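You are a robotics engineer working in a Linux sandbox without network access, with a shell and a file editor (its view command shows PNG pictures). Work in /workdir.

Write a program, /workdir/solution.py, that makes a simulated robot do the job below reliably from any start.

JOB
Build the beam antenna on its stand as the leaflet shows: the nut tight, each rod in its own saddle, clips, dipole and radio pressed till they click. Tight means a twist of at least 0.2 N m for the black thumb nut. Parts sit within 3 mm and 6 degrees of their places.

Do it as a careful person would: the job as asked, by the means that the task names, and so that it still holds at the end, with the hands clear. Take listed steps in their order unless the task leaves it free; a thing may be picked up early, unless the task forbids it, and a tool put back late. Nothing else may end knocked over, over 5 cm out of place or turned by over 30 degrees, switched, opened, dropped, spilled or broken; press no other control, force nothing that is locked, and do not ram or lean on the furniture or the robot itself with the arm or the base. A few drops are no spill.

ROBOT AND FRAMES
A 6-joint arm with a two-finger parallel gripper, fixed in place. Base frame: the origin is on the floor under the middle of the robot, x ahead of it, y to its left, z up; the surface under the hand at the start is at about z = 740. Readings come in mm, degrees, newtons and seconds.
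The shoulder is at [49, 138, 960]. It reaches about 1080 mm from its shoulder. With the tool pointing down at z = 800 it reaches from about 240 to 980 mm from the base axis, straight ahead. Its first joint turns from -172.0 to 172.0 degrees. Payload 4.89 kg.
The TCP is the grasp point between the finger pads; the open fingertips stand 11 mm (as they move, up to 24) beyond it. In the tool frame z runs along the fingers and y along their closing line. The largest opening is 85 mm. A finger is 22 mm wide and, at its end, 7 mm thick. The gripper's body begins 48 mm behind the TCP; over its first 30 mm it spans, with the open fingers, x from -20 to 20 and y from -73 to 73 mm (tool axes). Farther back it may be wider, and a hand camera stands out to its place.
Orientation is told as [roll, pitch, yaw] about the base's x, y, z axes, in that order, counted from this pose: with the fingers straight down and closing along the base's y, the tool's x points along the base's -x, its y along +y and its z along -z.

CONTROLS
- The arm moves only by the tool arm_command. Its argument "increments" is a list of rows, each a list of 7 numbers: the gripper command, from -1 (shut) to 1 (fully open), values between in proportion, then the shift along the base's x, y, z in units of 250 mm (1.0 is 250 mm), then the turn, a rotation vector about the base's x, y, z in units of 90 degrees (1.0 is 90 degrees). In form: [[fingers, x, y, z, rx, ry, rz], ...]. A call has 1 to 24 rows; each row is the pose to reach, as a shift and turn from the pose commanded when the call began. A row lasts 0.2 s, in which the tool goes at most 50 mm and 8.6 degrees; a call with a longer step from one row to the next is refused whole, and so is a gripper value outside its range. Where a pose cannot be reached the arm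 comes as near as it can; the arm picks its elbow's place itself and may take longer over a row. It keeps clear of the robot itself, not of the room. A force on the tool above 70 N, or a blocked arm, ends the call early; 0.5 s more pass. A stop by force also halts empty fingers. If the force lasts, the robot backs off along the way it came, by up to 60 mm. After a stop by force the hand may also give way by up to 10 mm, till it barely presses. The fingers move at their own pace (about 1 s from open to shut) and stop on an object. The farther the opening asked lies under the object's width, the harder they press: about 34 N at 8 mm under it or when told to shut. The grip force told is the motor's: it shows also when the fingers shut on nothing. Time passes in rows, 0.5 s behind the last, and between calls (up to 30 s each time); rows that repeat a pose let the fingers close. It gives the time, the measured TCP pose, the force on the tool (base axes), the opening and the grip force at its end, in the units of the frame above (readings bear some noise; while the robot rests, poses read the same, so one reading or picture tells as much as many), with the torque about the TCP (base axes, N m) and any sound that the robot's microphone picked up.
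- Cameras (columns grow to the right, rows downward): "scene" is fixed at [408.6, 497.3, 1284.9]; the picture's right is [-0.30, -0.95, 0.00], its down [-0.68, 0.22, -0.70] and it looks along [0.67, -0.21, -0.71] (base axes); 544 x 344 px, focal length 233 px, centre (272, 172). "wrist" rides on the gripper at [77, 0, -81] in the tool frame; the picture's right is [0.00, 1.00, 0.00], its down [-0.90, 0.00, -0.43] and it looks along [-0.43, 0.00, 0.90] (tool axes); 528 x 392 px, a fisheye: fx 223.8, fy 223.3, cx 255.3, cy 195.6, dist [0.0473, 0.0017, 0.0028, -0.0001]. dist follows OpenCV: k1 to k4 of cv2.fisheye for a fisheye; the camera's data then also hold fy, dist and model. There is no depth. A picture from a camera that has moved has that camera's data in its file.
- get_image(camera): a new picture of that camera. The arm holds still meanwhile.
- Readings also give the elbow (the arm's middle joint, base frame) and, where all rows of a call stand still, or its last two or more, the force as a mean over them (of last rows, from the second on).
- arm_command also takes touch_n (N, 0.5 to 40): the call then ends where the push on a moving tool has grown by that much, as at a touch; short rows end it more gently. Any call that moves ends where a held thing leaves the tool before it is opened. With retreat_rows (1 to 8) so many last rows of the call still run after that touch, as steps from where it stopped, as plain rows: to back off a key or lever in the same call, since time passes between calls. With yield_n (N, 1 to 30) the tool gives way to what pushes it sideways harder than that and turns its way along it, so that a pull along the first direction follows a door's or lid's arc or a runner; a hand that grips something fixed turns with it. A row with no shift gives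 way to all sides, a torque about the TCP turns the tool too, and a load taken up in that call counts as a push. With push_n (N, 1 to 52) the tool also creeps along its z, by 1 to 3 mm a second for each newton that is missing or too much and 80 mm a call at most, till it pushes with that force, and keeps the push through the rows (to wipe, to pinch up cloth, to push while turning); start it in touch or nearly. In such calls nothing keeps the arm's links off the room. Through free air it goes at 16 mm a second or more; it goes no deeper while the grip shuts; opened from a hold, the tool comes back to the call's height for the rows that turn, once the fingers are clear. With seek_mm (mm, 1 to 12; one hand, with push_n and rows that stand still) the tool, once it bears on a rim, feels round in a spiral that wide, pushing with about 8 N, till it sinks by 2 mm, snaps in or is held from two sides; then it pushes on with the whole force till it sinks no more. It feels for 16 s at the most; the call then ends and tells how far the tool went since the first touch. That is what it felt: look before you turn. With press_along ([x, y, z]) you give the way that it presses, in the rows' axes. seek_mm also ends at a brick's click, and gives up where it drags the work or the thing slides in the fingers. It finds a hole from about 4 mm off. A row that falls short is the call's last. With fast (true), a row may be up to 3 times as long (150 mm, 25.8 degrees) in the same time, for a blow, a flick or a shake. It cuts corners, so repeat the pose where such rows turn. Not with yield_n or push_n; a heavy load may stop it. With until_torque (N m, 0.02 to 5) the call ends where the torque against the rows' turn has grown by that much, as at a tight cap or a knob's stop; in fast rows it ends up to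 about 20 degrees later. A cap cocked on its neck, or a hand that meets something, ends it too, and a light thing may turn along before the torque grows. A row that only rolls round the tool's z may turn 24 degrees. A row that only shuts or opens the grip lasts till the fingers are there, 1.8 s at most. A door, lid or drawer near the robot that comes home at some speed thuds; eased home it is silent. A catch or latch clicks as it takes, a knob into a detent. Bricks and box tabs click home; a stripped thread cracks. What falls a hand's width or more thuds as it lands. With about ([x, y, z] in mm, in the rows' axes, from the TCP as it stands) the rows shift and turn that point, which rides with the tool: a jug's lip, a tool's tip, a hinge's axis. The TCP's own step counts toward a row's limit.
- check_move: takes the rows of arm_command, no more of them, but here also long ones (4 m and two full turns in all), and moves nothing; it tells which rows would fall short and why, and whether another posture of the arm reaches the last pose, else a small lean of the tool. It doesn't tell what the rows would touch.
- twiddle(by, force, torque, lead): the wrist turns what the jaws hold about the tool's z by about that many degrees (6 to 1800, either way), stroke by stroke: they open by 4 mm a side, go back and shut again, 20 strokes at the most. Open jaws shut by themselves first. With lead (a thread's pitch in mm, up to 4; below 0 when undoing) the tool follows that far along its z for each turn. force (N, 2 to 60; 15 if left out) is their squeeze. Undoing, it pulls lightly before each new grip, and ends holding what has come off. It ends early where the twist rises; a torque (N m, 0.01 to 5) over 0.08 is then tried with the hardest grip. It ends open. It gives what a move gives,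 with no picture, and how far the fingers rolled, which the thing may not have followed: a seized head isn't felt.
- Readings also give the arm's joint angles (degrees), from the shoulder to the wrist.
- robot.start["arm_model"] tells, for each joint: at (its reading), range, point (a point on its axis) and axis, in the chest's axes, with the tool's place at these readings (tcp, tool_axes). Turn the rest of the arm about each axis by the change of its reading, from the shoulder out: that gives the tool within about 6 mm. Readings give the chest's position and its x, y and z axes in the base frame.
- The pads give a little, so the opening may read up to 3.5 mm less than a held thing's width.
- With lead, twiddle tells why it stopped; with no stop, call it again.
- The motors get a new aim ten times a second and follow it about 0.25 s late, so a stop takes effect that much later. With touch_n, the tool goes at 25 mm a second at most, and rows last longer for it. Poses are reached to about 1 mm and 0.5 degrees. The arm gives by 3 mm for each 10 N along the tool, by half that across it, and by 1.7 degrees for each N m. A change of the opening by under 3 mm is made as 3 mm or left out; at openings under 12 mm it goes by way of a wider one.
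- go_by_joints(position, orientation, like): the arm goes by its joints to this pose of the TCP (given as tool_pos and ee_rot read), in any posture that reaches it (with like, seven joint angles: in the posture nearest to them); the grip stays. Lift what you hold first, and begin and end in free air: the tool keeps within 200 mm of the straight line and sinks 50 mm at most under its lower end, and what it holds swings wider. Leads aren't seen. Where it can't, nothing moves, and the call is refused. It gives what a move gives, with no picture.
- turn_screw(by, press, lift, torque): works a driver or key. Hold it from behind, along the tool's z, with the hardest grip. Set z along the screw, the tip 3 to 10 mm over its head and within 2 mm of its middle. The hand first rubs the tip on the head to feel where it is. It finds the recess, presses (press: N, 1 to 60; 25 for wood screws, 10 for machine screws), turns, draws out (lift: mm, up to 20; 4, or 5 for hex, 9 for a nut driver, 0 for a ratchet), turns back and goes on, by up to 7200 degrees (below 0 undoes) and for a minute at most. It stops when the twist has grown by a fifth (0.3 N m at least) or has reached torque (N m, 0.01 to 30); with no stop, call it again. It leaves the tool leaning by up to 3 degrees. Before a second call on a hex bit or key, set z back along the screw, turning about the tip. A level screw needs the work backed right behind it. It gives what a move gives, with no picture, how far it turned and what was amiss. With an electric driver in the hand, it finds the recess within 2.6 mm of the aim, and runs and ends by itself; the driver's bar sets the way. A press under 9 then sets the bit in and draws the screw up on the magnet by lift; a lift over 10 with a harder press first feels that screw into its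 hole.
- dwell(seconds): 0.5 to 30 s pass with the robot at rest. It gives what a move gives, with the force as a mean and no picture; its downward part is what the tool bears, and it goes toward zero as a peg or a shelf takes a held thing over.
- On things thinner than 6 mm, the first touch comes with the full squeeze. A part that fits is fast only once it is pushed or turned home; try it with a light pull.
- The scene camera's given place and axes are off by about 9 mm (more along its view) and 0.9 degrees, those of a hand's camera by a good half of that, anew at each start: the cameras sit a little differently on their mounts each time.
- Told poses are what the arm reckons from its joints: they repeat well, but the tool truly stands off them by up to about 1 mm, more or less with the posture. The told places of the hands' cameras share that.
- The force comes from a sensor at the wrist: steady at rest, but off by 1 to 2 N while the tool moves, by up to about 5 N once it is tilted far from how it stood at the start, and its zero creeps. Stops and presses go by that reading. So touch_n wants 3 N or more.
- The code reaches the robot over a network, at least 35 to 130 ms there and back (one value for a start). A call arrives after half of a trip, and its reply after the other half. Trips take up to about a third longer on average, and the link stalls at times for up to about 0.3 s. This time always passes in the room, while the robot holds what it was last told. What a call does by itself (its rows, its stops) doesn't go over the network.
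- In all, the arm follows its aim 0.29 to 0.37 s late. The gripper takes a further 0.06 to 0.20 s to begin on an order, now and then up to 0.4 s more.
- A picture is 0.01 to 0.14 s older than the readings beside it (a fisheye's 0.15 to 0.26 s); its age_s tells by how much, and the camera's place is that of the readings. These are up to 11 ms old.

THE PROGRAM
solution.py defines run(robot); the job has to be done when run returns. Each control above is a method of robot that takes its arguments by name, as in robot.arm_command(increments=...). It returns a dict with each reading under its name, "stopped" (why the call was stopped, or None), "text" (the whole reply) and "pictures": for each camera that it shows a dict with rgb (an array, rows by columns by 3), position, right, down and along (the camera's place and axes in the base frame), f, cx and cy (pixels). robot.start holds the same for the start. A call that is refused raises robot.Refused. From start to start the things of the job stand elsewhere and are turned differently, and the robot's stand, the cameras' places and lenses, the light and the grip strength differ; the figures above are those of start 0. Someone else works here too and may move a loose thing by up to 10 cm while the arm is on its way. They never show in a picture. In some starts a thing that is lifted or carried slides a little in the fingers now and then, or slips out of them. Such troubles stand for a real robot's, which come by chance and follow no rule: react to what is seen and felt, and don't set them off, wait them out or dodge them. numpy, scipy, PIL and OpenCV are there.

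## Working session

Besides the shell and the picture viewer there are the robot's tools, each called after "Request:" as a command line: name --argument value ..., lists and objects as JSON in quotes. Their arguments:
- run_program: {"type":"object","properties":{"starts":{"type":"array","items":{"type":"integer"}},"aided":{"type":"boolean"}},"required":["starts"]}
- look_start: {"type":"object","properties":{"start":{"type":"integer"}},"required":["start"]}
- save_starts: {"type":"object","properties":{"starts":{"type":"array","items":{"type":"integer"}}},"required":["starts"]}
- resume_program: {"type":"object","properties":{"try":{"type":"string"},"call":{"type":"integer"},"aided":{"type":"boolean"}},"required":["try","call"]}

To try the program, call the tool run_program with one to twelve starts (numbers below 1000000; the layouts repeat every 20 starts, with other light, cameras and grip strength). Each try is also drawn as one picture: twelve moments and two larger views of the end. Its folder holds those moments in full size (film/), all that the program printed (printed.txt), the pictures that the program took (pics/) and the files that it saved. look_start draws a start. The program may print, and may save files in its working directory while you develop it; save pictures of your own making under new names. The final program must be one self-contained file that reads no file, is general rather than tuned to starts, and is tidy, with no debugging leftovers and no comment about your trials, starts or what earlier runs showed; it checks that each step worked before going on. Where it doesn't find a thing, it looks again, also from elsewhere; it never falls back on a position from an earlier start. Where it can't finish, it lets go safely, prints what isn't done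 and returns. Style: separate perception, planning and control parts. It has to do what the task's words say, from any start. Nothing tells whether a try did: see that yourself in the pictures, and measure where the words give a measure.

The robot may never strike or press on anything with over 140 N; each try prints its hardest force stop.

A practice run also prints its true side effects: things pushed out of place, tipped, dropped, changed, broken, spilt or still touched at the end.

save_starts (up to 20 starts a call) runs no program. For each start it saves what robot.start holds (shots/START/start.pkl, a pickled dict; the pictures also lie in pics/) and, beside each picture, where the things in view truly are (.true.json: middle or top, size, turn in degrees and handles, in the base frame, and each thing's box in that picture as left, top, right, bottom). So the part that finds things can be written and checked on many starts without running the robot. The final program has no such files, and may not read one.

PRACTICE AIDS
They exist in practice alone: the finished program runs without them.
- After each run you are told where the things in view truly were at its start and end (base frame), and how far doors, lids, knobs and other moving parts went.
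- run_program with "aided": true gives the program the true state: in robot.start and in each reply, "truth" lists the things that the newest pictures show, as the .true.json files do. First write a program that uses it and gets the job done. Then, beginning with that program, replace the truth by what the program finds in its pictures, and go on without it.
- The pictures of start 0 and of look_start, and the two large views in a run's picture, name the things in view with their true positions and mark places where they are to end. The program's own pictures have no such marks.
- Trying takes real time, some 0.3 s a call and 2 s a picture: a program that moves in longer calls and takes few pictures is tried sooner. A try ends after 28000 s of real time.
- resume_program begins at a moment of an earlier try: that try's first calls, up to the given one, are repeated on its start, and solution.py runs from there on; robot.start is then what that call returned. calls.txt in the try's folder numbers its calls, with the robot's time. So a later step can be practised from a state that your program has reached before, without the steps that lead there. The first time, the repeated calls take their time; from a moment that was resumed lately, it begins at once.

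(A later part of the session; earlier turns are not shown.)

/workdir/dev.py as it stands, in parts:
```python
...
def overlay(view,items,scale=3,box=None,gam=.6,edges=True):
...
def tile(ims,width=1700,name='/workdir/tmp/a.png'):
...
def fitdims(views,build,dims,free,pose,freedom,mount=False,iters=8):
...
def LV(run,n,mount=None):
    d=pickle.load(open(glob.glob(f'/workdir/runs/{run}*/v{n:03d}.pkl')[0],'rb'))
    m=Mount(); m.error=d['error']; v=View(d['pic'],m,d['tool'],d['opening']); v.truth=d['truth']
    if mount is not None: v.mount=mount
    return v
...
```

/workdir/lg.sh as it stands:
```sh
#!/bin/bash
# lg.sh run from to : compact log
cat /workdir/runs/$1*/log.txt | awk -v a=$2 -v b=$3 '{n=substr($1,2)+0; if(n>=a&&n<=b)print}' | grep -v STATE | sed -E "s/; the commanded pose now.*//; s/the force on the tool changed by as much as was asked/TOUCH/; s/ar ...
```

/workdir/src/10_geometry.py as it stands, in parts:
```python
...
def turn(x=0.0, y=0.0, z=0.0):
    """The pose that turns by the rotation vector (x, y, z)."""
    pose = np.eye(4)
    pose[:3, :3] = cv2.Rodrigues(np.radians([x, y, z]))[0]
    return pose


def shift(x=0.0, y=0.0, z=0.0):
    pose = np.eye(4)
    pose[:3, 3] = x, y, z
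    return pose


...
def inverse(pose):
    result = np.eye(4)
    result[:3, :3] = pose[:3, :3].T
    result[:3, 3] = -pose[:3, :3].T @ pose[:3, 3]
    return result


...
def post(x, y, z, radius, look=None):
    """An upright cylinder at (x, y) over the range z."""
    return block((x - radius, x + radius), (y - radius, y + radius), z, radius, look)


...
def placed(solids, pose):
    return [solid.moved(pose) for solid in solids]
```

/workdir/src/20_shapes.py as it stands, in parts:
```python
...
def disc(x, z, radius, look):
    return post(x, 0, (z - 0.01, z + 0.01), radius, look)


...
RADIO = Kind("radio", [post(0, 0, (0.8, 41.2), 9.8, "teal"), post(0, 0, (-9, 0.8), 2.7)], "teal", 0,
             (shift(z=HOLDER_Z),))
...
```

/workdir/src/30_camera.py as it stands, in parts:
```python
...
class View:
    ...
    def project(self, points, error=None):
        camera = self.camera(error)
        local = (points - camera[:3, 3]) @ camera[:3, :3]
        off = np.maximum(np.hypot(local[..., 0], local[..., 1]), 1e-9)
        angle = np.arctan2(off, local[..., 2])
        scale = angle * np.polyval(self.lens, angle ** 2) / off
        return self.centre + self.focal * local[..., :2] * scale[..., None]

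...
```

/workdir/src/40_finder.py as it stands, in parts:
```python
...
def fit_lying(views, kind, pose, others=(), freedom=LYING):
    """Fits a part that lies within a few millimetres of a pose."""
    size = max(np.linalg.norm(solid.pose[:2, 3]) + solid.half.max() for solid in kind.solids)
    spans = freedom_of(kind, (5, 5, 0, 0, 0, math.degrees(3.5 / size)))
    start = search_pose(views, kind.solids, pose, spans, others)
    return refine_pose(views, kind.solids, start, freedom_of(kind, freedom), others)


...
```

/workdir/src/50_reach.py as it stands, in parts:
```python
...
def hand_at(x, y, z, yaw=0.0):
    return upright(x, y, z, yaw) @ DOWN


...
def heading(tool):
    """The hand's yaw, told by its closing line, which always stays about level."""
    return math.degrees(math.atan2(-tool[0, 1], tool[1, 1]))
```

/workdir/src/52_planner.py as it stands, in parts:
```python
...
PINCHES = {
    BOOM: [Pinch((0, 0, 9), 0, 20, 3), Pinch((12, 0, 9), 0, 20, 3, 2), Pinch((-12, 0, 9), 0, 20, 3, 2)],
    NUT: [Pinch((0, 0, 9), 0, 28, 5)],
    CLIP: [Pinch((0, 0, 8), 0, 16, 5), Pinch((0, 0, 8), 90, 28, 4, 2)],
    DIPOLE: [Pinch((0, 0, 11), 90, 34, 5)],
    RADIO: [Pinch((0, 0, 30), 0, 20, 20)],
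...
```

View /workdir/runs/012_start16/film.png

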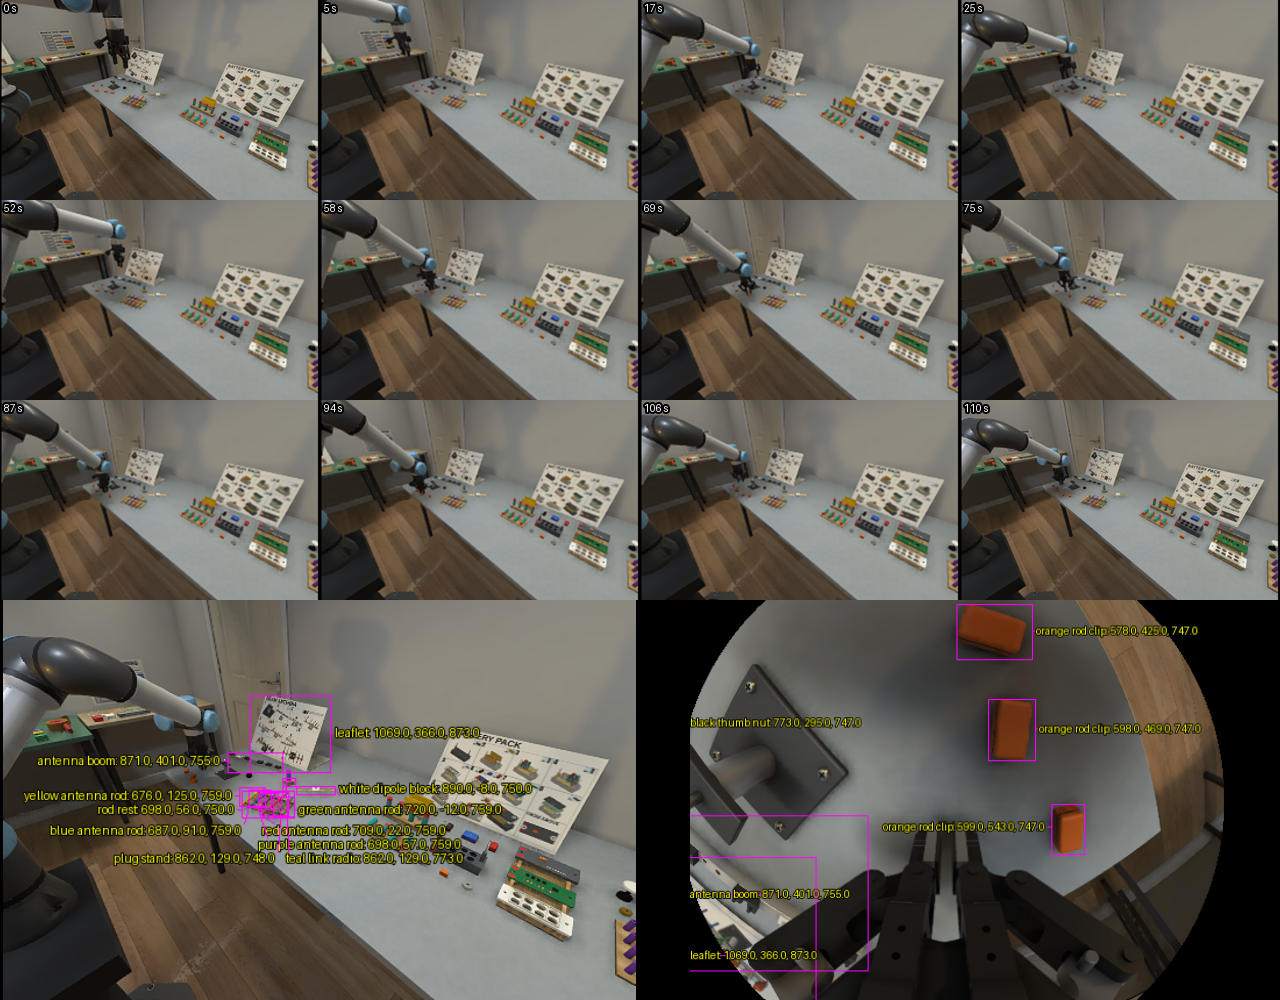

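```bash
cd /workdir && cat tmp/d1.py | head -30; cat > tmp/s.py <<'E'
exec(open('dev.py').read())
ims=[]
for run,n in (('012_start0',52),('012_start9',54)):
    v=LV(run,n)
    t=[t for t in v.truth if 'radio' in t['name']][0]; print(t)
    c=v.project(np.array(t['centre'])).astype(int)
    ims.append(overlay(v,[],7,(c[0]-40,c[1]-45,c[0]+40,c[1]+45)))
for f in ('runs/003_start0/radio_0.pkl','runs/003_start0/radio_40.pkl','runs/004_start0/radio_pre.pkl','runs/004_start0/r_a.pkl'):
    im=cv2.imread(f.replace('pkl','png')); print(im.shape)
    ims.append(cv2.resize(im[90:290,170:350],None,fx=3,fy=3,interpolation=cv2.INTER_CUBIC))
tile(ims)
E
OMP_NUM_THREADS=1 python3 tmp/s.py
```

```text
exec(open('/workdir/dev.py').read())
np.set_printoptions(suppress=True,linewidth=200)
st=pickle.load(open('shots/0/start.pkl','rb'))
M=Mount(shift(.2,-.15,-.3)@inverse(tp(st))@told_camera_pose(st["pictures"]["wrist"])); M.error=np.load('tmp/cal0.npy')
def V(n,r=4,w=85):
    p=pickle.load(open(f'runs/00{r}_start0/{n}.pkl','rb'))['pictures']['wrist']
    return View(p,M,told_camera_pose(p)@inverse(M.told),w)
{'name': 'teal link radio', 'centre': [923.0, 115.0, 773.0], 'size': [20.0, 20.0, 51.0], 'yaw': -123.0, 'tilt': 0, 'foot_top_z': [748.0, 799.0]}
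{'name': 'teal link radio', 'centre': [919.0, 90.0, 773.0], 'size': [20.0, 20.0, 51.0], 'yaw': -79.0, 'tilt': 0, 'foot_top_z': [748.0, 799.0]}
(392, 528, 3)
(392, 528, 3)
(392, 528, 3)
(392, 528, 3)
```

View /workdir/tmp/a.png

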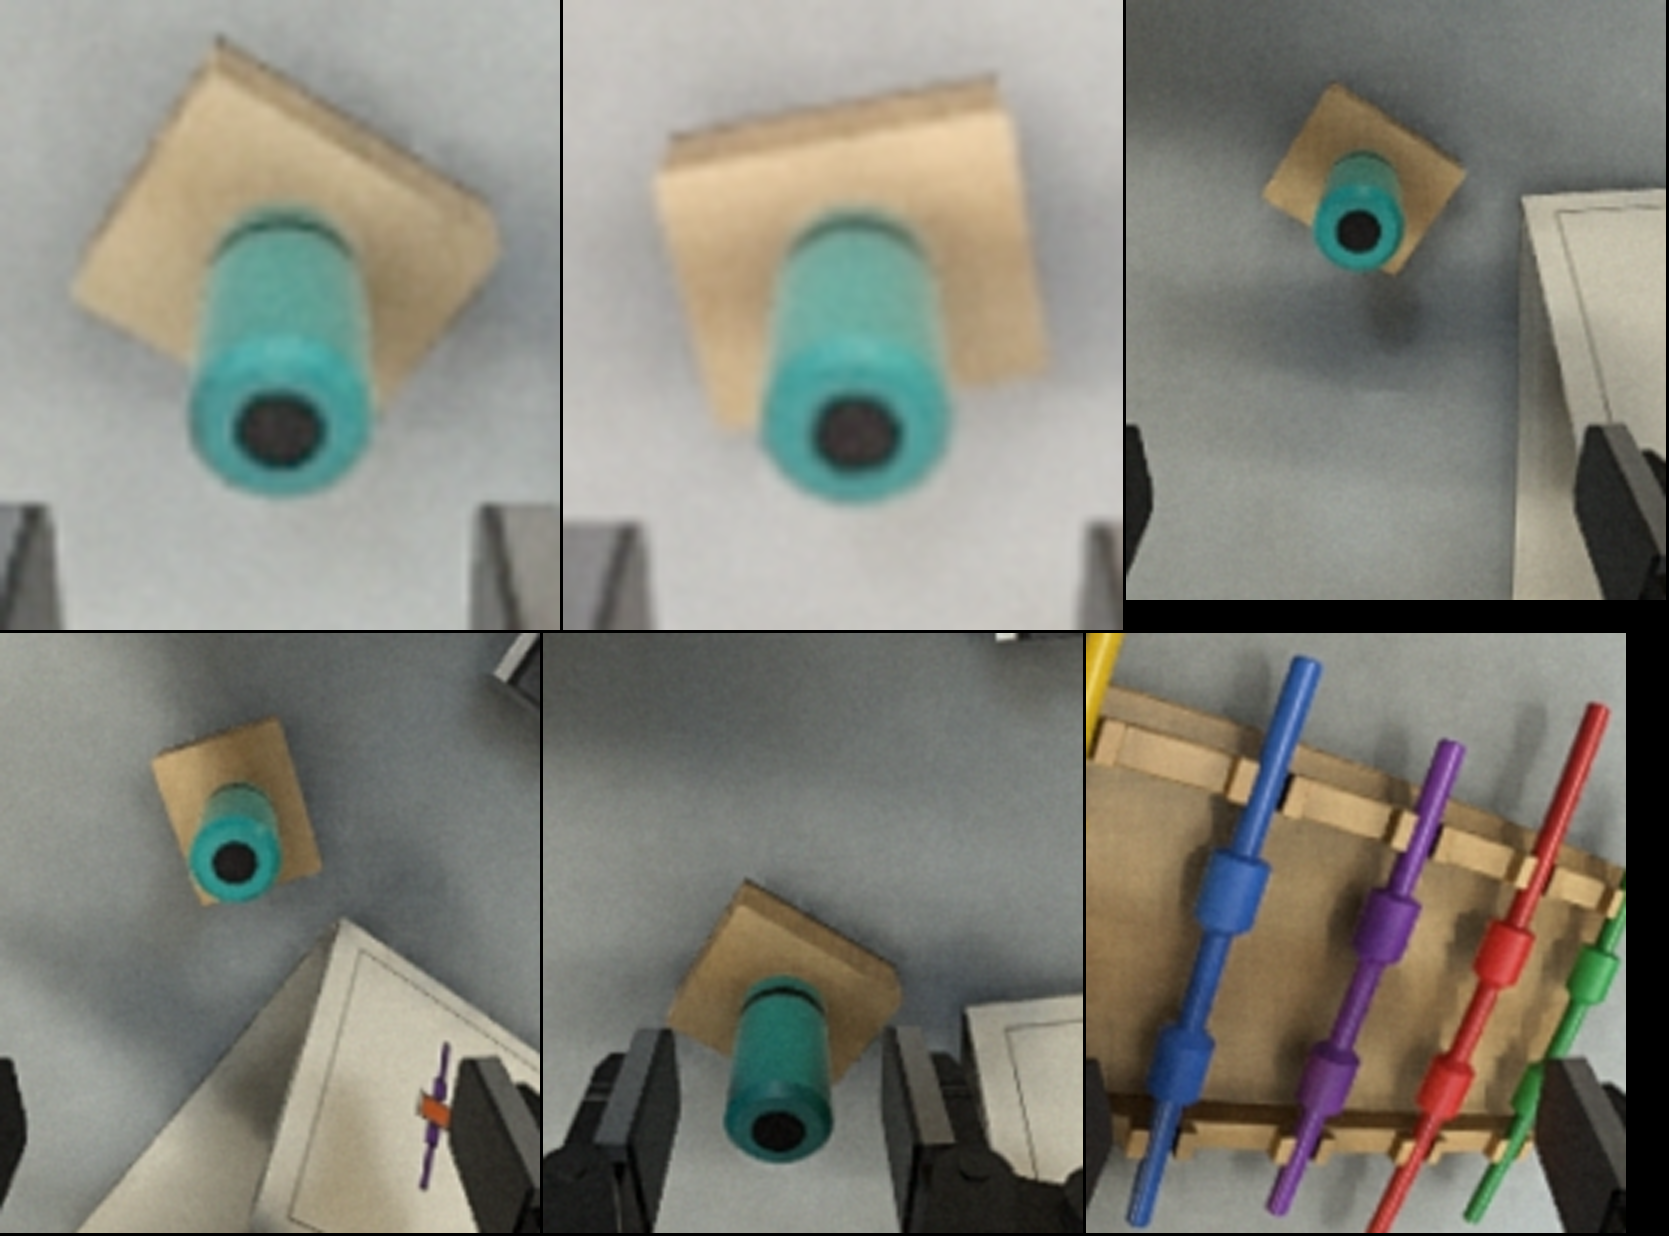

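```bash
cd /workdir && cat > tmp/s.py <<'E'
exec(open('dev.py').read())
def build(d): return [post(0,0,(d['b1'],d['z1']),d['r'],'teal'),post(0,0,(d['b0'],d['b1']),d['r']+.1,'dark'),post(0,0,(d['z0'],d['b0']),d['r'],'teal'),disc(0,d['zt'],d['rd'],'dark'),post(0,0,(-9,0.8),2.7)]
ims=[]
for run,n,m in (('012_start0',52,53),('012_start9',54,55)):
    v=LV(run,n); w=LV(run,m)
    t=[t for t in v.truth if 'radio' in t['name']][0]
    pose=fit_lying([v],RADIO,shift(*t['centre'][:2],757)).pose
    tool=pose@turn(z=heading(v.tool))@PINCHES[RADIO][0].tool(0,0)
    grip_tool={'012_start0':hand_at(922.4,114.2,801.5,-.3),'012_start9':hand_at(918.9,90.7,801.,-.1)}[run]
    # move held view into the pick frame
    M=grip_tool@inverse(w.tool); w.told=M@w.told; w.covers=placed(w.covers,M); w.tool=grip_tool
    d=dict(z0=1.5,b0=6,b1=8,z1=40,zt=42.3,r=9.8,rd=4.6)
    d,p=fitdims([v,w],build,d,['z0','b0','z1','zt','r','rd'],pose,(3,3,.01,0,0,0))
    for x in (v,w): ims.append(overlay(x,[(build(d),p)],6))
tile(ims)
E
OMP_NUM_THREADS=1 python3 tmp/s.py
```

```text
pose [922.12 114.4  756.96  -0.     0.     0.  ] mount [  3.98   1.51 -10.63  -0.15   0.16   0.25]  bias 0.14 mad 0.21 173 194
   z0=3.01(0.54) b0=7.73(0.54) z1=41.83(0.44) zt=44.49(0.37) r=9.43(0.20) rd=4.73(0.18)
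pose [919.9   90.98 756.95  -0.     0.     0.  ] mount [ 1.39  3.78 -4.17 -0.05  0.19  0.16]  bias -0.11 mad 0.14 164 198
   z0=0.61(0.51) b0=2.52(0.59) z1=39.94(0.42) zt=42.84(0.33) r=9.69(0.19) rd=4.88(0.16)
```

View /workdir/tmp/a.png

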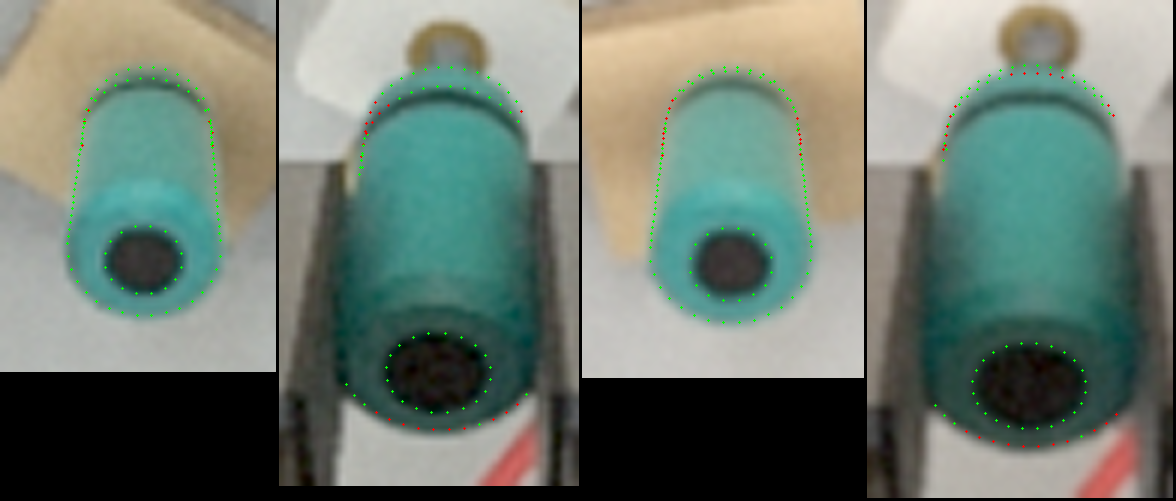

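```bash
cd /workdir && for r in 012_start0 012_start9 012_start4; do echo $r; ./lg.sh $r 0 999 150 | grep -E "MOUNT|held|\] boom|placed|stand" | sed -E 's/^\[[0-9]+ (v[0-9]+)\]/\1/' | awk '/MOUNT/{printf "\n%s %s:",$3,$4; next}{$1="";printf "%s |",$0}'; echo; done
```

```text
012_start0
 boom [811.07 305.4 739.97 -81.14 0. ] |
boom : held [-0.76 0.11 -0.13 -0.02 0.3 -0.1 ] 0.71 238 | stand [-0.34 0.14 0.04 -0. -0. -0.02] 1.0 110 | placed [0.24 0.25 -0.08 -0. 0.04 -0.28] 0.81 219 | boom now [670.42 389.87 795.02 -90.28 0. ] |
nut : held [0.3 -0.15 -0.04 -0.02 -0.88 0. ] 0.98 51 | boom [0.27 -0.17 0.02 -0. 0. 0.04] 0.97 168 | placed [-0.41 -0.1 -0.27 0. -0.08 0. ] 0.97 64 | boom now [670.19 389.3 794.99 -90.24 0. ] |
red rod: held [-0.21 0.03 0.65 0.18 0.01 -0.08] 0.99 270 | boom [-0.33 0.17 -0.26 0. 0. -0.01] 0.96 171 | placed [-0.1 0.33 -0.31 0. -0. -0.17] 1.0 207 |
yellow rod: held [-0.18 0.11 0.78 0.33 0.01 -0.14] 0.99 237 | boom [-0.31 -0.03 -0.07 -0. 0. -0.01] 0.96 365 | placed [-0.07 0.16 -0.54 0. 0. 0.03] 1.0 178 |
green rod: held [-0.21 -0.01 0.83 0.11 0.01 -0.3 ] 0.98 221 | boom [-0.42 -0.02 -0. 0. 0. 0.01] 0.88 357 | placed [-0.17 -0.37 -0.3 0. 0. 0.34] 0.99 172 |
blue rod: held [-0.2 0.65 0.77 0.6 0.01 -0.4 ] 0.97 211 | boom [-0.06 0.3 -0.06 0. 0. -0.02] 0.93 269 | placed [-0.03 -0.25 -0.22 0. 0. 0.4 ] 0.99 160 |
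purple rod: held [-0.17 0.33 0.35 -0.65 0.01 0.36] 0.93 125 | boom [-0.28 -0.09 0.15 0. 0. 0.07] 0.96 109 | placed [-0. -0.48 -0.94 0. 0. -0.21] 1.0 134 |
clip : held [0.08 0.11 -0.06 0.02 -0.14 -0.07] 0.67 31 | boom [-0.36 0.2 -0.1 -0. -0. 0.01] 0.70 86 | placed [-0.58 0.26 -0.04 0. -0.01 -0.3 ] 1.0 51 |
clip : held [-0.17 0.01 -0.17 0. -0.02 -0.02] 0.97 30 | boom [-0.49 0.16 0.23 -0. 0. 0.01] 0.81 155 | placed [-0.99 0.2 -0.1 -0. -0.05 -0.05] 1.0 53 |
clip : held [-0.01 -0.25 -0.09 -0.12 0. 0.01] 1.0 42 | boom [-0.32 0.33 0.18 0. 0. -0.04] 0.95 203 | placed [-0.1 0.48 -0.44 0. -0.05 0.14] 0.97 46 |
clip : held [-0.02 -0.28 -0.08 -0.15 -0. -0. ] 0.97 41 | boom [-0.2 0.11 0.23 -0. 0. -0.04] 0.94 160 | placed [0.15 0.51 -0.5 -0. -0.11 0.31] 1.0 46 |
clip : held [0.32 -0.1 -0.02 -0.01 0.21 0.03] 0.82 26 | boom [-0.98 0.11 0.03 0. -0. 0.02] 0.93 26 | placed [-1.21 0.15 -0.13 0. 0. 0.12] 1.0 51 |
dipole : held [-0.19 -0.19 -0.52 1.69 -0.03 0.31] 0.85 260 | boom [-0.3 0.16 -0.02 0. 0. -0.02] 0.98 97 | placed [-0.24 -0.05 0.48 0. 0.11 -0.04] 0.94 269 |
radio : held [5.76 -0.25 3.16 -0.05 -13.48 0. ] 0.75 42 | boom [0.28 -0. -0.14 0. -0. 0.08] 1.0 101 | placed [-0.18 0.18 -0.02 -0. -0.03 0. ] 0.00 21 |
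012_start9
 boom [877. 433.57 739.99 -82. 0. ] |
boom : held [0.18 -0.21 0.1 -0.02 -0.26 0.07] 0.84 285 | stand [-0.03 -0.06 -0. 0. -0. 0.03] 1.0 121 | placed [-0.37 0.11 -0.15 -0. -0.13 -0.15] 0.77 273 | boom now [770.41 440.55 794.92 -90.05 0. ] |
nut : held [0.36 0.18 -0.23 0.01 -0.5 0. ] 0.94 52 | boom [0.49 0.55 -0.13 0. -0. 0.07] 0.93 168 | 4 {until_torque: 0.08} [770.4 440.1 839.9 -127.7 0.45] F [-0.6 0.1 0. ] T [0.01 -0.04 0. ] w 26.0 t 268.2 stopped in row 4: the held thing l | placed [-0.31 -1.36 -0.02 -0. -0.33 0. ] 0.95 64 | boom now [770.61 439.89 794.82 -89.99 0. ] |
red rod: held [0.11 0.71 -0.1 -0.32 -0.01 -0.02] 0.95 226 | boom [0.23 0.85 0.05 -0. 0. -0.04] 0.99 155 | placed [0.15 0.3 -0.34 0. 0. 1.83] 1.0 185 |
yellow rod: held [0.08 0.23 0.8 -0.14 -0. 0.14] 0.96 245 | boom [-0.14 0.35 -0.13 0. 0. 0.04] 0.97 360 | placed [-0.04 -0.08 -0.22 0. 0. -0.24] 0.98 188 |
green rod: held [0.19 0.51 0.77 0.49 -0. -0.07] 0.93 227 | boom [-0.19 0.46 0.33 0. 0. -0.05] 0.88 357 | placed [-0.15 0.32 -0.37 0. 0. 0.03] 0.98 176 |
blue rod: held [0.12 0.26 0.3 -0.58 -0. 0.01] 0.97 149 | boom [-0.1 0.05 0.12 0. 0. 0.37] 0.85 152 | placed [0.25 -0.16 -1.21 0. 0. 0.39] 0.99 148 |
purple rod: held [0.17 0.33 0.03 -0.11 -0.01 -0.05] 0.93 139 | boom [-0.72 -0.64 0.18 0. 0. 0.39] 0.96 94 | placed [-0.02 0.05 -0.69 0. 0. -0.84] 0.99 144 |
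clip : held [-0.23 0.19 -0.1 0.05 1.1 -0.09] 0.80 32 | boom [-0.84 -0.31 0.07 0. 0. 0.05] 0.86 75 | placed [-1.45 0.66 -0.56 0. -0. 1.48] 0.96 55 |
clip : held [-0.38 0.32 -0.29 0.02 0.42 -0.15] 0.86 40 | boom [-0.35 -0.14 -0.16 -0. -0. 0.28] 0.90 171 | placed [-0.95 -1.04 -0.03 0. -0.04 0.33] 1.0 55 |
clip : held [-0. 0.03 -0.24 -0.18 -0.03 -0.1 ] 1.0 44 | boom [0.02 0.03 0.05 0. 0. -1.15] 0.93 225 | placed [0.73 0.26 -0.35 -0. -0.03 -0.67] 1.0 47 |
clip : held [-0.48 -0.01 -0.39 -0.02 1.48 0.04] 0.92 32 | boom [-1.7 0.33 0.18 -0. -0. -0.87] 0.93 67 | placed [-1.18 -0.89 -0.06 0. 0.02 1. ] 1.0 55 |
clip : held [0.02 -0.17 -0.19 -0.2 -0.02 -0.05] 1.0 43 | boom [-0.69 -0.22 0.1 0. -0. 0.26] 0.98 80 | 8 {push_n: 38} [773.3 288.9 824.9 0.4 1.22] F [-1.2 -3.9 4.7] T [0.19 0.1 0.07] w 28.8 t 591.2 stopped in row 5: the held thing left the too | placed [0.23 -1.88 -0.26 0. 0.1 -0.55] 1.0 50 |
dipole : held [0.26 0.31 0.18 1.4 -0.06 -0.07] 0.87 255 | boom [-0.7 0.26 -0.03 0. 0. 1.42] 0.90 104 | placed [-0.44 -0.26 1.46 0. 0.36 -0.08] 0.87 287 |
radio : held [6.04 0.16 1.54 -0.1 -12.6 0. ] 0.78 42 | boom [-0.26 0.05 -0.16 0. -0. 0.89] 0.97 98 |
012_start4
 boom [842.01 379.75 739.96 -101.47 0. ] |
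boom : held [0.33 -0.06 -0.05 -0.11 0.19 -0.03] 0.71 279 | stand [0.13 0.2 0.01 0. -0. 0.05] 0.92 113 | placed [-0.47 -0.55 -0.11 0. 0.09 0.38] 0.80 238 | boom now [670.46 390.94 795. -89.54 0. ] |
nut : held [0.72 0.14 -0.08 0.01 -0.59 -0. ] 1.0 50 | boom [0.43 0.26 0.13 -0. 0. 0.02] 0.95 151 |
```

```bash
cd /workdir && ./lg.sh 012_start9 64 132 200 | awk 'NR<48 || NR>78'; ./lg.sh 012_start9 212 252 170
```

```text
[64 v14] 6 [646.5 604.5 818.6 83.3 0.1] F [-0.2 0.1 -0.2] T [-0.01 -0.03 -0.01] w 23.7 t 137.9
[64 v14] MOUNT boom
[65 v14] 1 [646.5 604.5 818.6 83.3 0.1] F [0.1 0.2 -0.5] T [-0.03 0.01 0. ] w 36.3 t 139.3
[66 v14] 13 [879.6 415.3 817.6 97.83 14.8 ] F [-0.3 0.4 0.5] T [-0.02 -0.07 -0.03] w 36.3 t 142.8
[67 v15] look [879.99 415.63 817.48 97.85 14.78]
[67 v15] refit boom [876.49 433.94 739.51 -82.07 0. ] was [877. 433.57 739.99 -82. 0. ]
[68 v15] 4 [877.8 421.6 795.5 97.83 14.8 ] F [-0.1 -0.6 0.2] T [0.1 -0.06 -0.03] w 36.3 t 144.6
[69 v15] 7 {touch_n: 5.0} [877.4 428.8 768.8 97.85 15.2 ] F [0.2 0.1 0.8] T [-0.01 -0.01 -0.01] w 36.3 t 146.7
[70 v15] 1 [877.3 428.8 768.7 97.87 15.2 ] F [0.1 0.2 0.5] T [0.12 0.02 0.02] w 20.0 t 148.2
[71 v15] 5 {touch_n: 12} [877.4 424.3 783.7 97.87 15.2 ] F [0.2 0. -1.5] T [0.03 0.01 -0.02] w 20.0 t 149.9
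[72 v15] 9 [770.4 434.8 860. 90.2 15. ] F [0.3 0. -0.8] T [0.01 0. -0.01] w 20.0 t 152.5
[73 v16] look [770.53 435.31 859.91 90.21 14.91]
[73 v16] held [0.18 -0.21 0.1 -0.02 -0.26 0.07] 0.84 285
[73 v16] stand [-0.03 -0.06 -0. 0. -0. 0.03] 1.0 121
[74 v16] 4 [770.3 435.1 851.4 90.2 14.9] F [-0.1 -0.1 -0.5] T [0.01 -0.06 -0.01] w 20.0 t 154.4
[75 v16] 15 {touch_n: 4} [770.1 435. 824. 89.87 15.2 ] F [-0.3 0.4 0.7] T [-0.03 -0.05 -0.02] w 20.0 t 158.4 stopped in row 15: TOUCH
[75 v16] gap -0.08 off [-0.35 -0.02]
[76 v16] 4 {push_n: 8.0} [770.1 435. 823.9 89.87 15.2 ] F [-1.1 0.1 6.4] T [-0.08 0.04 -0.01] w 20.0 t 160.0
[76 v16] gap -0.18 off [-0.35 -0.02]
[77 v16] 5 {push_n: 1.5} [770. 435. 824.2 89.87 15.2 ] F [0.1 0.1 -0.7] T [-0.01 -0.03 0. ] w 20.0 t 161.7
[78 v16] 1 [770. 435.1 824. 89.87 15.2 ] F [-0.1 0.2 0.4] T [-0.02 -0.05 -0.01] w 26.9 t 162.8
[79 v16] 6 [770.5 422. 872.3 89.87 15.2 ] F [0. -0.2 -0.2] T [0.07 -0.04 -0.04] w 26.9 t 164.8
[80 v17] look [770.74 422.36 872.24 89.86 15.17]
[80 v17] placed [-0.37 0.11 -0.15 -0. -0.13 -0.15] 0.77 273
[80 v17] boom now [770.41 440.55 794.92 -90.05 0. ]
[80 v17] MOUNT nut
[81 v17] 1 [770.5 422. 872.3 89.87 15.2 ] F [-0.2 -0.1 -0.4] T [0.06 -0.07 -0.06] w 43.9 t 167.2
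[82 v17] 19 [839.2 236.3 818.1 -0. 0.22] F [0. 0. 0.7] T [0.01 -0.01 0.02] w 43.7 t 171.7
[83 v18] look [838.94 236.13 818.01 0.01 0.3 ]
[83 v18] refit nut [838.56 236.73 739.97 0. 0. ] was [838.37 236.12 740. 0. 0. ]
[84 v18] 4 [838. 236.6 796.6 -0. 0.22] F [0.4 0. 0.2] T [0.02 0.05 0.02] w 43.7 t 173.4
[85 v18] 8 {touch_n: 5.0} [838.4 236.6 768.4 -0. 0.22] F [0. -0.5 0.6] T [0.06 -0.01 0.02] w 43.7 t 175.7
[86 v18] 1 [838.3 236.7 768.4 -0. 0.22] F [0. -0.7 0.5] T [0.08 -0.02 0.02] w 27.6 t 177.2
[87 v18] 4 {touch_n: 12} [838.3 236.8 784.5 -0. 0.22] F [0.2 -0.3 -0.1] T [0.05 0.02 -0.01] w 27.6 t 178.7
[88 v18] 14 [770.6 440.7 857.9 -51.9 0.3] F [0. -0.4 0.3] T [0.06 -0.02 0. ] w 27.6 t 182.4
[89 v19] look [770.69 441.24 857.92 -51.89 0.44]
[89 v19] held [0.36 0.18 -0.23 0.01 -0.5 0. ] 0.94 52
[89 v19] boom [0.49 0.55 -0.13 0. -0. 0.07] 0.93 168
[90 v19] 4 [770.6 440.7 849.1 -51.9 0.51] F [-0.1 -0.4 0.5] T [0.06 -0.02 0.02] w 27.6 t 184.2
[91 v19] 7 {touch_n: 4} [770.2 439.3 843.3 -51.9 0.4] F [-0.5 -0.5 1. ] T [-0.02 -0.03 -0.02] w 27.6 t 185.9 stopped in row 6: TOUCH
[91 v19] gap 4.85 off [-0.36 -0.97]
[92 v19] 4 {push_n: 4.0} [770.3 439.4 843.3 -51.9 0.41] F [-3. -3.3 4.8] T [-0.03 0.03 -0.01] w 27.6 t 187.4
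[92 v19] gap 4.85 off [-0.3 -0.9]
[92 v19] gap 4.85 off [-0.3 -0.9]
[93 v19] 4 {until_torque: 0.08} [769.7 439.4 843.1 -127.9 0.1] F [-5.5 -2.1 2.5] T [-0.04 -0.01 0.03] w 27.6 t 189.4
[94 v19] 7 [770.5 439.4 841.6 -51.9 0.54] F [-2.3 -2.1 0.6] T [0.03 0.01 0. ] w 26.0 t 192.6
[95 v19] 4 {until_torque: 0.08} [770. 439.5 841.5 -127.9 0.63] F [-3.5 -1.7 -3. ] T [0.01 0.01 0.02] w 26.0 t 194.5
[127 v19] 13 [770. 439.6 838.6 -51.8 0.42] F [-0.1 -0.3 0.2] T [0.04 -0.01 0. ] w 33.6 t 272.8
[128 v19] twiddle 0 {by: 76.0, lead: 1.0, torque: 0.35} [769.8 439.6 838.4 -128. 0.3] F [0. 0. 0.3] T [0. -0.01 -0.02] w 41.6 t 280.6 fingers rolled: 76.0 strokes: 2
[129 v19] 1 [769.8 439.6 838.4 -128. 0.3] F [0.2 -0.1 0.3] T [0.01 0.01 -0.02] w 34.7 t 281.8
[130 v19] 6 [770.2 439.4 887.8 -128. 0.3] F [0.2 -0.5 -0.5] T [0.08 0.03 -0.02] w 34.7 t 283.7
[131 v20] look [770.62 440.01 887.59 -128.01 0.24]
[131 v20] placed [-0.31 -1.36 -0.02 -0. -0.33 0. ] 0.95 64
[131 v20] boom now [770.61 439.89 794.82 -89.99 0. ]
[131 v20] MOUNT red rod
[132 v20] 1 [770.2 439.4 887.8 -128. 0.3] F [0.3 -0.6 -0.5] T [0.08 0.05 -0.02] w 27.6 t 286.4
[212 v35] look [748.46 290.62 876.93 0.2 0.15]
[212 v35] placed [-0.02 0.05 -0.69 0. 0. -0.84] 0.99 144
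[212 v35] MOUNT clip
[213 v35] 1 [748.5 290.6 876.8 0.2 0.22] F [-0.4 0.3 -0.8] T [-0.05 -0.05 -0.02] w 32.0 t 423.1
[214 v35] 18 [617.4 460.2 819.6 87.77 14.9 ] F [0.2 0.3 0.1] T [-0.03 0.01 0.01] w 32.0 t 427.5
[215 v36] look [617.9 460.5 819.46 87.72 14.88]
[215 v36] refit clip [617.46 479.75 740.01 87.74 0. ] was [617.91 479.4 740.07 87.55 0. ]
[216 v36] 4 [616.7 466.4 798.3 87.77 14.9 ] F [0.7 0.1 0. ] T [0. 0.07 0.02] w 32.0 t 429.1
[217 v36] 8 {touch_n: 5.0} [617.2 473.5 771.1 87.77 14.9 ] F [0.3 0. -0.2] T [0.02 -0.01 0.01] w 32.0 t 431.5
[218 v36] 1 [617.2 473.4 771.1 87.77 14.9 ] F [0.4 0.2 -0.3] T [0. 0. 0.02] w 16.1 t 433.0
[219 v36] 4 {touch_n: 12} [616.9 469.2 786.9 87.75 14.9 ] F [0.1 0.5 -0.5] T [-0.03 -0.01 -0.04] w 16.1 t 434.5
[220 v36] 12 [770.2 583.4 867.5 89.77 15.1 ] F [0.3 -0.2 0.1] T [0.02 0.01 -0.01] w 16.1 t 437.7
[221 v37] look [770.65 583.59 867.6 89.79 15.08]
[221 v37] held [-0.23 0.19 -0.1 0.05 1.1 -0.09] 0.80 32
[221 v37] boom [-0.84 -0.31 0.07 0. 0. 0.05] 0.86 75
[222 v37] 4 [770.8 584. 859.4 90.27 16.1 ] F [0.7 0. -0.1] T [0.02 0.07 0.03] w 16.1 t 439.5
[223 v37] 6 {touch_n: 4} [770.5 584.4 848.4 90.27 16.2 ] F [0.5 0.5 0.8] T [-0.02 0.02 0.02] w 16.1 t 441.7
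[223 v37] gap -1.54 off [0.19 0.45]
[224 v37] 4 {push_n: 8} [770.5 584.5 841.3 90.32 16.3 ] F [1.3 2.3 7.8] T [0.06 0.05 0.02] w 16.1 t 443.2
[224 v37] gap -8.63 off [0.29 0.6 ]
[225 v37] 8 {push_n: 14} [770.5 584.9 840.7 90.29 16.4 ] F [0.7 2.3 13.6] T [-0.02 0.08 0.01] w 16.1 t 445.5
[225 v37] gap -9.22 off [0.34 1.06]
[226 v37] 8 {push_n: 22} [770.9 584.8 839.6 90.36 16.41] F [0.1 1.9 21.3] T [-0.07 0.15 -0.01] w 16.1 t 447.9
[226 v37] gap -10.32 off [0.79 0.96]
[227 v37] 8 {push_n: 30} [771.7 584.5 834.6 90.3 16.81] F [-0.4 -1. 28.9] T [0.06 0.16 0.03] w 16.1 t 450.2 heard: snap
[227 v37] gap -15.27 off [1.7 0.88]
[228 v37] 8 {push_n: 38} [772.6 584.5 834. 90.2 16.81] F [-1.4 -0.5 37.8] T [-0.05 0.29 -0.04] w 16.1 t 452.5
[228 v37] gap -15.87 off [2.61 0.88]
[229 v37] 5 {push_n: 1.5} [771. 584.4 836.1 90.61 16.5 ] F [2.8 1.8 3.8] T [0.12 -0.01 0.19] w 16.1 t 454.2
[230 v37] 1 [770.8 584.3 836.6 90.74 16.6 ] F [0.7 0.2 0.5] T [-0.03 0.07 0.01] w 22.8 t 456.0
[231 v37] 6 [770.8 569.6 882.1 90.23 16.1 ] F [0.4 -0.2 -1. ] T [0.07 0.02 -0.02] w 22.8 t 457.9
[232 v38] look [771.03 569.84 881.73 90.23 16.11]
[232 v38] placed [-1.45 0.66 -0.56 0. -0. 1.48] 0.96 55
[232 v38] MOUNT clip
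[233 v38] 1 [770.8 569.7 882.1 90.23 16.1 ] F [0.3 0. -0.8] T [0.05 0.02 -0.03] w 31.5 t 459.5
[234 v38] 9 [649.4 543.6 819. 86.7 0.1] F [0.5 0.1 0.3] T [-0.03 0.09 0.01] w 31.5 t 462.1
[235 v39] look [649.7 543.66 819.02 86.69 0.24]
[235 v39] refit clip [649.5 543.08 740.03 86.22 0. ] was [649.84 543.38 740.08 86.6 0. ]
[236 v39] 4 [649.1 543.3 796.8 86.2 0.2] F [0.4 -0.2 0. ] T [0. 0.07 0. ] w 31.5 t 463.7
[237 v39] 7 {touch_n: 5.0} [649.1 543.2 769. 86.2 0.2] F [0.3 -0.2 0.1] T [0.02 0.06 0.01] w 31.5 t 465.8
[238 v39] 1 [649.1 543.2 769. 86.2 0.2] F [0. -0.3 0. ] T [0.03 0.03 0. ] w 16.1 t 467.1
[239 v39] 4 {touch_n: 12} [648.9 543. 785. 86.2 0.2] F [0.5 0.2 -0.5] T [-0.03 0.07 -0.02] w 16.1 t 468.7
[240 v39] 10 [770.4 480.2 865.9 90.1 0.1] F [0. 0.1 -0.3] T [-0.02 0.01 -0.01] w 16.1 t 471.4
[241 v40] look [770.88 480.16 865.85 90.13 0.13]
[241 v40] held [-0.38 0.32 -0.29 0.02 0.42 -0.15] 0.86 40
[241 v40] boom [-0.35 -0.14 -0.16 -0. -0. 0.28] 0.90 171
[242 v40] 4 [770.3 480.2 857.1 90.5 0.41] F [0.2 -0.1 0.3] T [0.01 0.05 0. ] w 16.1 t 473.2
[243 v40] 6 {touch_n: 4} [770.8 480.6 848.3 90.5 0.41] F [0.3 -0.1 0.4] T [-0.05 0. -0.01] w 16.1 t 475.2 stopped in row 6: TOUCH
[243 v40] gap 0.39 off [0.27 0.09]
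[244 v40] 4 {push_n: 8} [770.9 480.8 848. 90.5 0.45] F [-1.1 -0.4 8.6] T [-0.1 0.07 -0.01] w 16.1 t 476.7
[244 v40] gap 0.09 off [0.42 0.29]
[245 v40] 8 {push_n: 14} [771. 480.8 846.9 90.5 0.5] F [-0.2 0.1 12.6] T [-0.14 0.08 -0.01] w 16.1 t 479.1 heard: snap
[245 v40] gap -1.01 off [0.62 0.24]
[246 v40] 8 {push_n: 22} [771.1 481.3 846.5 90.5 0.58] F [-1.7 1. 22.4] T [-0.28 0.1 -0.03] w 16.1 t 481.4
[246 v40] gap -1.41 off [0.77 0.74]
[247 v40] 8 {push_n: 30} [771. 481.5 846.2 90.4 0.63] F [-3.3 0.3 31.1] T [-0.33 0.18 -0.08] w 16.1 t 483.7
[247 v40] gap -1.71 off [0.72 0.89]
[248 v40] 8 {push_n: 38} [771.4 481.8 842.9 90.39 0.92] F [-5.7 -1.5 37.9] T [-0.08 0.22 -0.08] w 16.1 t 486.0
[248 v40] gap -5.02 off [1.12 1.44]
[249 v40] 5 {push_n: 1.5} [771.2 481.7 843.2 90.5 0.85] F [1.1 2.2 2. ] T [0.19 -0.13 0.02] w 16.1 t 487.8
[250 v40] 1 [771. 480.6 843.5 90.5 0.41] F [0.9 -0.4 2.6] T [-0.02 0.04 0. ] w 22.3 t 488.9
[251 v40] 6 [770.6 479.7 892.3 90.5 0.41] F [0.2 -0.1 -1. ] T [0.02 0.03 -0.02] w 22.8 t 490.8
[252 v41] look [770.86 479.98 892.06 90.52 0.37]
[252 v41] placed [-0.95 -1.04 -0.03 0. -0.04 0.33] 1.0 55
[252 v41] MOUNT clip
```

```bash
cd /workdir && ./lg.sh 012_start9 93 128 200 | cut -c1-190; grep -n "left the tool" runs/012_start9/log.txt | cut -c1-500; ./lg.sh 012_start4 0 999 200 | tail -8; tail -5 runs/012_start4/printed.txt
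```

```text
[93 v19] 4 {until_torque: 0.08} [769.7 439.4 843.1 -127.9 0.1] F [-5.5 -2.1 2.5] T [-0.04 -0.01 0.03] w 27.6 t 189.4
[94 v19] 7 [770.5 439.4 841.6 -51.9 0.54] F [-2.3 -2.1 0.6] T [0.03 0.01 0. ] w 26.0 t 192.6
[95 v19] 4 {until_torque: 0.08} [770. 439.5 841.5 -127.9 0.63] F [-3.5 -1.7 -3. ] T [0.01 0.01 0.02] w 26.0 t 194.5
[96 v19] 7 [770.3 439.4 843.5 -51.8 0.28] F [-2.3 -1.7 0.6] T [0.01 0.05 -0.01] w 27.6 t 197.8
[97 v19] 4 {until_torque: 0.08} [769.8 439.4 843.3 -128. 0.36] F [-4.2 -2.2 0.9] T [0.06 0.12 0.02] w 27.6 t 199.8
[98 v19] 7 [770.5 439.4 842.8 -51.9 0.61] F [-2.4 -3.2 0.4] T [0.08 -0.02 -0.01] w 28.1 t 203.2
[99 v19] 4 {until_torque: 0.08} [769.8 439.3 842.6 -127.7 0.51] F [-4.9 -1.7 0.7] T [-0.04 -0.02 0.03] w 28.1 t 204.7
[100 v19] 7 [770.4 439.4 842.5 -52.3 0.61] F [-2.7 -2.2 0.6] T [-0.05 0.03 -0.01] w 26.0 t 208.1
[101 v19] 4 {until_torque: 0.08} [770.1 439.9 842.2 -127.7 0.67] F [-4.9 -2.3 0.6] T [0.04 0. 0.03] w 26.0 t 209.6
[102 v19] 7 [770.5 439.4 842.2 -51.9 0.54] F [-2.9 -2.7 0.7] T [0.04 0.03 0.01] w 27.6 t 212.5
[103 v19] 4 {until_torque: 0.08} [769.7 439.3 841.9 -127.8 0.42] F [-3.6 -1.4 0.8] T [0.04 0.14 0.03] w 27.6 t 214.1
[104 v19] 7 [770.4 439.3 842.2 -52. 0.54] F [-2.3 -3. 0.3] T [0.04 -0.01 0. ] w 28.1 t 217.2
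[105 v19] 4 {until_torque: 0.08} [769.7 439.3 841.9 -127.8 0.51] F [-5.2 -2.1 0.4] T [-0.01 0.04 0.03] w 28.1 t 218.8
[106 v19] 7 [770.5 438.9 841.9 -52.2 0.5] F [-3. -2.5 0.8] T [0. 0.06 -0.02] w 26.5 t 222.3
[107 v19] 4 {until_torque: 0.08} [770.1 439.8 841.3 -127.6 0.28] F [-4.7 -1.3 1. ] T [0.01 0.06 0.03] w 26.0 t 223.8
[108 v19] 7 [770.5 439.6 841.4 -52.1 0.58] F [-3.2 -2.3 0.4] T [-0.01 0.02 0.02] w 27.6 t 227.0
[109 v19] 4 {until_torque: 0.08} [770. 439.7 841.2 -127.8 0.32] F [-4.5 -1.3 0.5] T [0.01 0.09 0.03] w 27.6 t 228.5
[110 v19] 7 [770.7 439.2 841.6 -52.1 0.63] F [-2.1 -2.7 0.5] T [0. -0.01 0.02] w 27.6 t 231.8
[111 v19] 4 {until_torque: 0.08} [769.7 439.5 841.3 -127.7 0.45] F [-5.8 -3. 1.2] T [0.03 0.19 0.04] w 27.6 t 233.3
[112 v19] 7 [770.7 439.2 841.9 -52. 0.58] F [-2.8 -2.6 0.9] T [-0.03 0.05 -0.02] w 26.0 t 236.5
[113 v19] 4 {until_torque: 0.08} [770.2 439.9 840.9 -127.6 0.32] F [-3.9 -1.6 0.7] T [-0.01 0.05 0.02] w 26.0 t 238.0
[114 v19] 7 [770.4 439.3 840.9 -52.1 0.67] F [-3.3 -2.2 0.6] T [-0.04 0.01 0.02] w 27.6 t 241.2
[115 v19] 4 {until_torque: 0.08} [770. 439.6 840.8 -127.7 0.58] F [-4.8 -1.6 0.7] T [-0.02 0.02 0.02] w 27.6 t 242.7
[116 v19] 7 [770.7 439.1 840.9 -52. 0.6] F [-2.5 -3. 0.4] T [0.03 -0.03 0. ] w 27.6 t 245.8
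[117 v19] 4 {until_torque: 0.08} [769.5 439.4 840.6 -127.9 0.5] F [-6.2 -3.5 1.3] T [-0.04 0.09 0.01] w 27.6 t 247.4
[118 v19] 7 [770.6 439.2 840.6 -52.1 0.67] F [-2.9 -2.8 0.9] T [0.01 0.07 -0.02] w 26.0 t 250.8
[119 v19] 4 {until_torque: 0.08} [770. 439.5 840.3 -127.7 0.4] F [-4.3 -1.5 0.6] T [-0.03 0.07 0.02] w 26.0 t 252.7
[120 v19] 7 [770.5 439.4 840.4 -52.2 0.45] F [-3.1 -2.2 1. ] T [-0.1 0.09 0.02] w 27.6 t 256.0
[121 v19] 4 {until_torque: 0.08} [769.8 439.4 840.1 -127.7 0.2] F [-4.8 -1.7 0.6] T [0.03 0.1 0.03] w 27.6 t 257.6
[122 v19] 7 [770.7 439.2 839.9 -52. 0.7] F [-2.8 -3. 0.2] T [0.04 -0.04 0. ] w 28.1 t 261.1
[123 v19] 4 {until_torque: 0.08} [769.8 439.2 839.5 -127.9 0.64] F [-6. -3.3 0.9] T [-0.11 0.1 0.02] w 27.6 t 263.0
[124 v19] 7 [770.7 439.3 840. -52.1 0.58] F [-3.7 -3.3 1.1] T [-0.04 0.08 0. ] w 26.0 t 266.1
[125 v19] 4 {until_torque: 0.08} [770.4 440.1 839.9 -127.7 0.45] F [-0.6 0.1 0. ] T [0.01 -0.04 0. ] w 26.0 t 268.2 stopped in row 4: the held thing left the tool; the commanded pose is now 
[126 v19] 1 [770.4 440.1 839.8 -127.7 0.45] F [-0.3 -0.4 -0.3] T [0.06 -0.05 0. ] w 33.6 t 269.5
[127 v19] 13 [770. 439.6 838.6 -51.8 0.42] F [-0.1 -0.3 0.2] T [0.04 -0.01 0. ] w 33.6 t 272.8
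[128 v19] twiddle 0 {by: 76.0, lead: 1.0, torque: 0.35} [769.8 439.6 838.4 -128. 0.3] F [0. 0. 0.3] T [0. -0.01 -0.02] w 41.6 t 280.6 fingers rolled: 76.0 strokes: 2
167:[125 v19 31s]     arm_com 4 {'until_torque': 0.08} [ 770.4   440.1   839.9  -127.7     0.45] F [-0.6  0.1  0. ] T [ 0.01 -0.04  0.  ] w 26.0 t 268.2 stopped in row 4: the held thing left the tool; the commanded pose is now the measured one
461:[308 v49 41s]     arm_com 8 {'push_n': 38} [773.3  288.9  824.9    0.4    1.22] F [-1.2 -3.9  4.7] T [0.19 0.1  0.07] w 28.8 t 591.2 stopped in row 5: the held thing left the tool; the commanded pose is now the measured one
[92 v19] gap 4.6 off [0.25 -0.88]
[93 v19] 4 {push_n: 4.0} [670.9 389.7 843.2 -51.7 0.58] F [-1.7 -4. 4.8] T [-0.15 0.07 0. ] w 27.5 t 187.8
[93 v19] gap 4.6 off [0.17 -0.81]
[93 v19] gap 4.6 off [0.17 -0.81]
[94 v19] 4 {until_torque: 0.08} [670.2 389.8 843.1 -127.3 0.36] F [-4.5 -3.8 4.7] T [-0.14 0.01 0.03] w 27.5 t 189.7
[95 v19] 7 [670.3 390.4 841.3 -51.7 0.63] F [-3.1 -1.1 1.4] T [0.01 0.02 0.01] w 25.9 t 193.7
[96 v19] 4 {until_torque: 0.08} [670.7 390.4 841.1 -127.6 0.61] F [-2.6 1.7 -4.1] T [0.02 0. 0.02] w 25.9 t 195.3
[97 v19] 7 [671.5 388.8 844.7 -51.7 0.36] F [-0.2 0. -0.2] T [-0.09 0.01 0.01] w 28.1 t 198.2
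           ~~~~~~~~~~~~^^
Refused: row 1 steps farther than a row can; nothing moved
```

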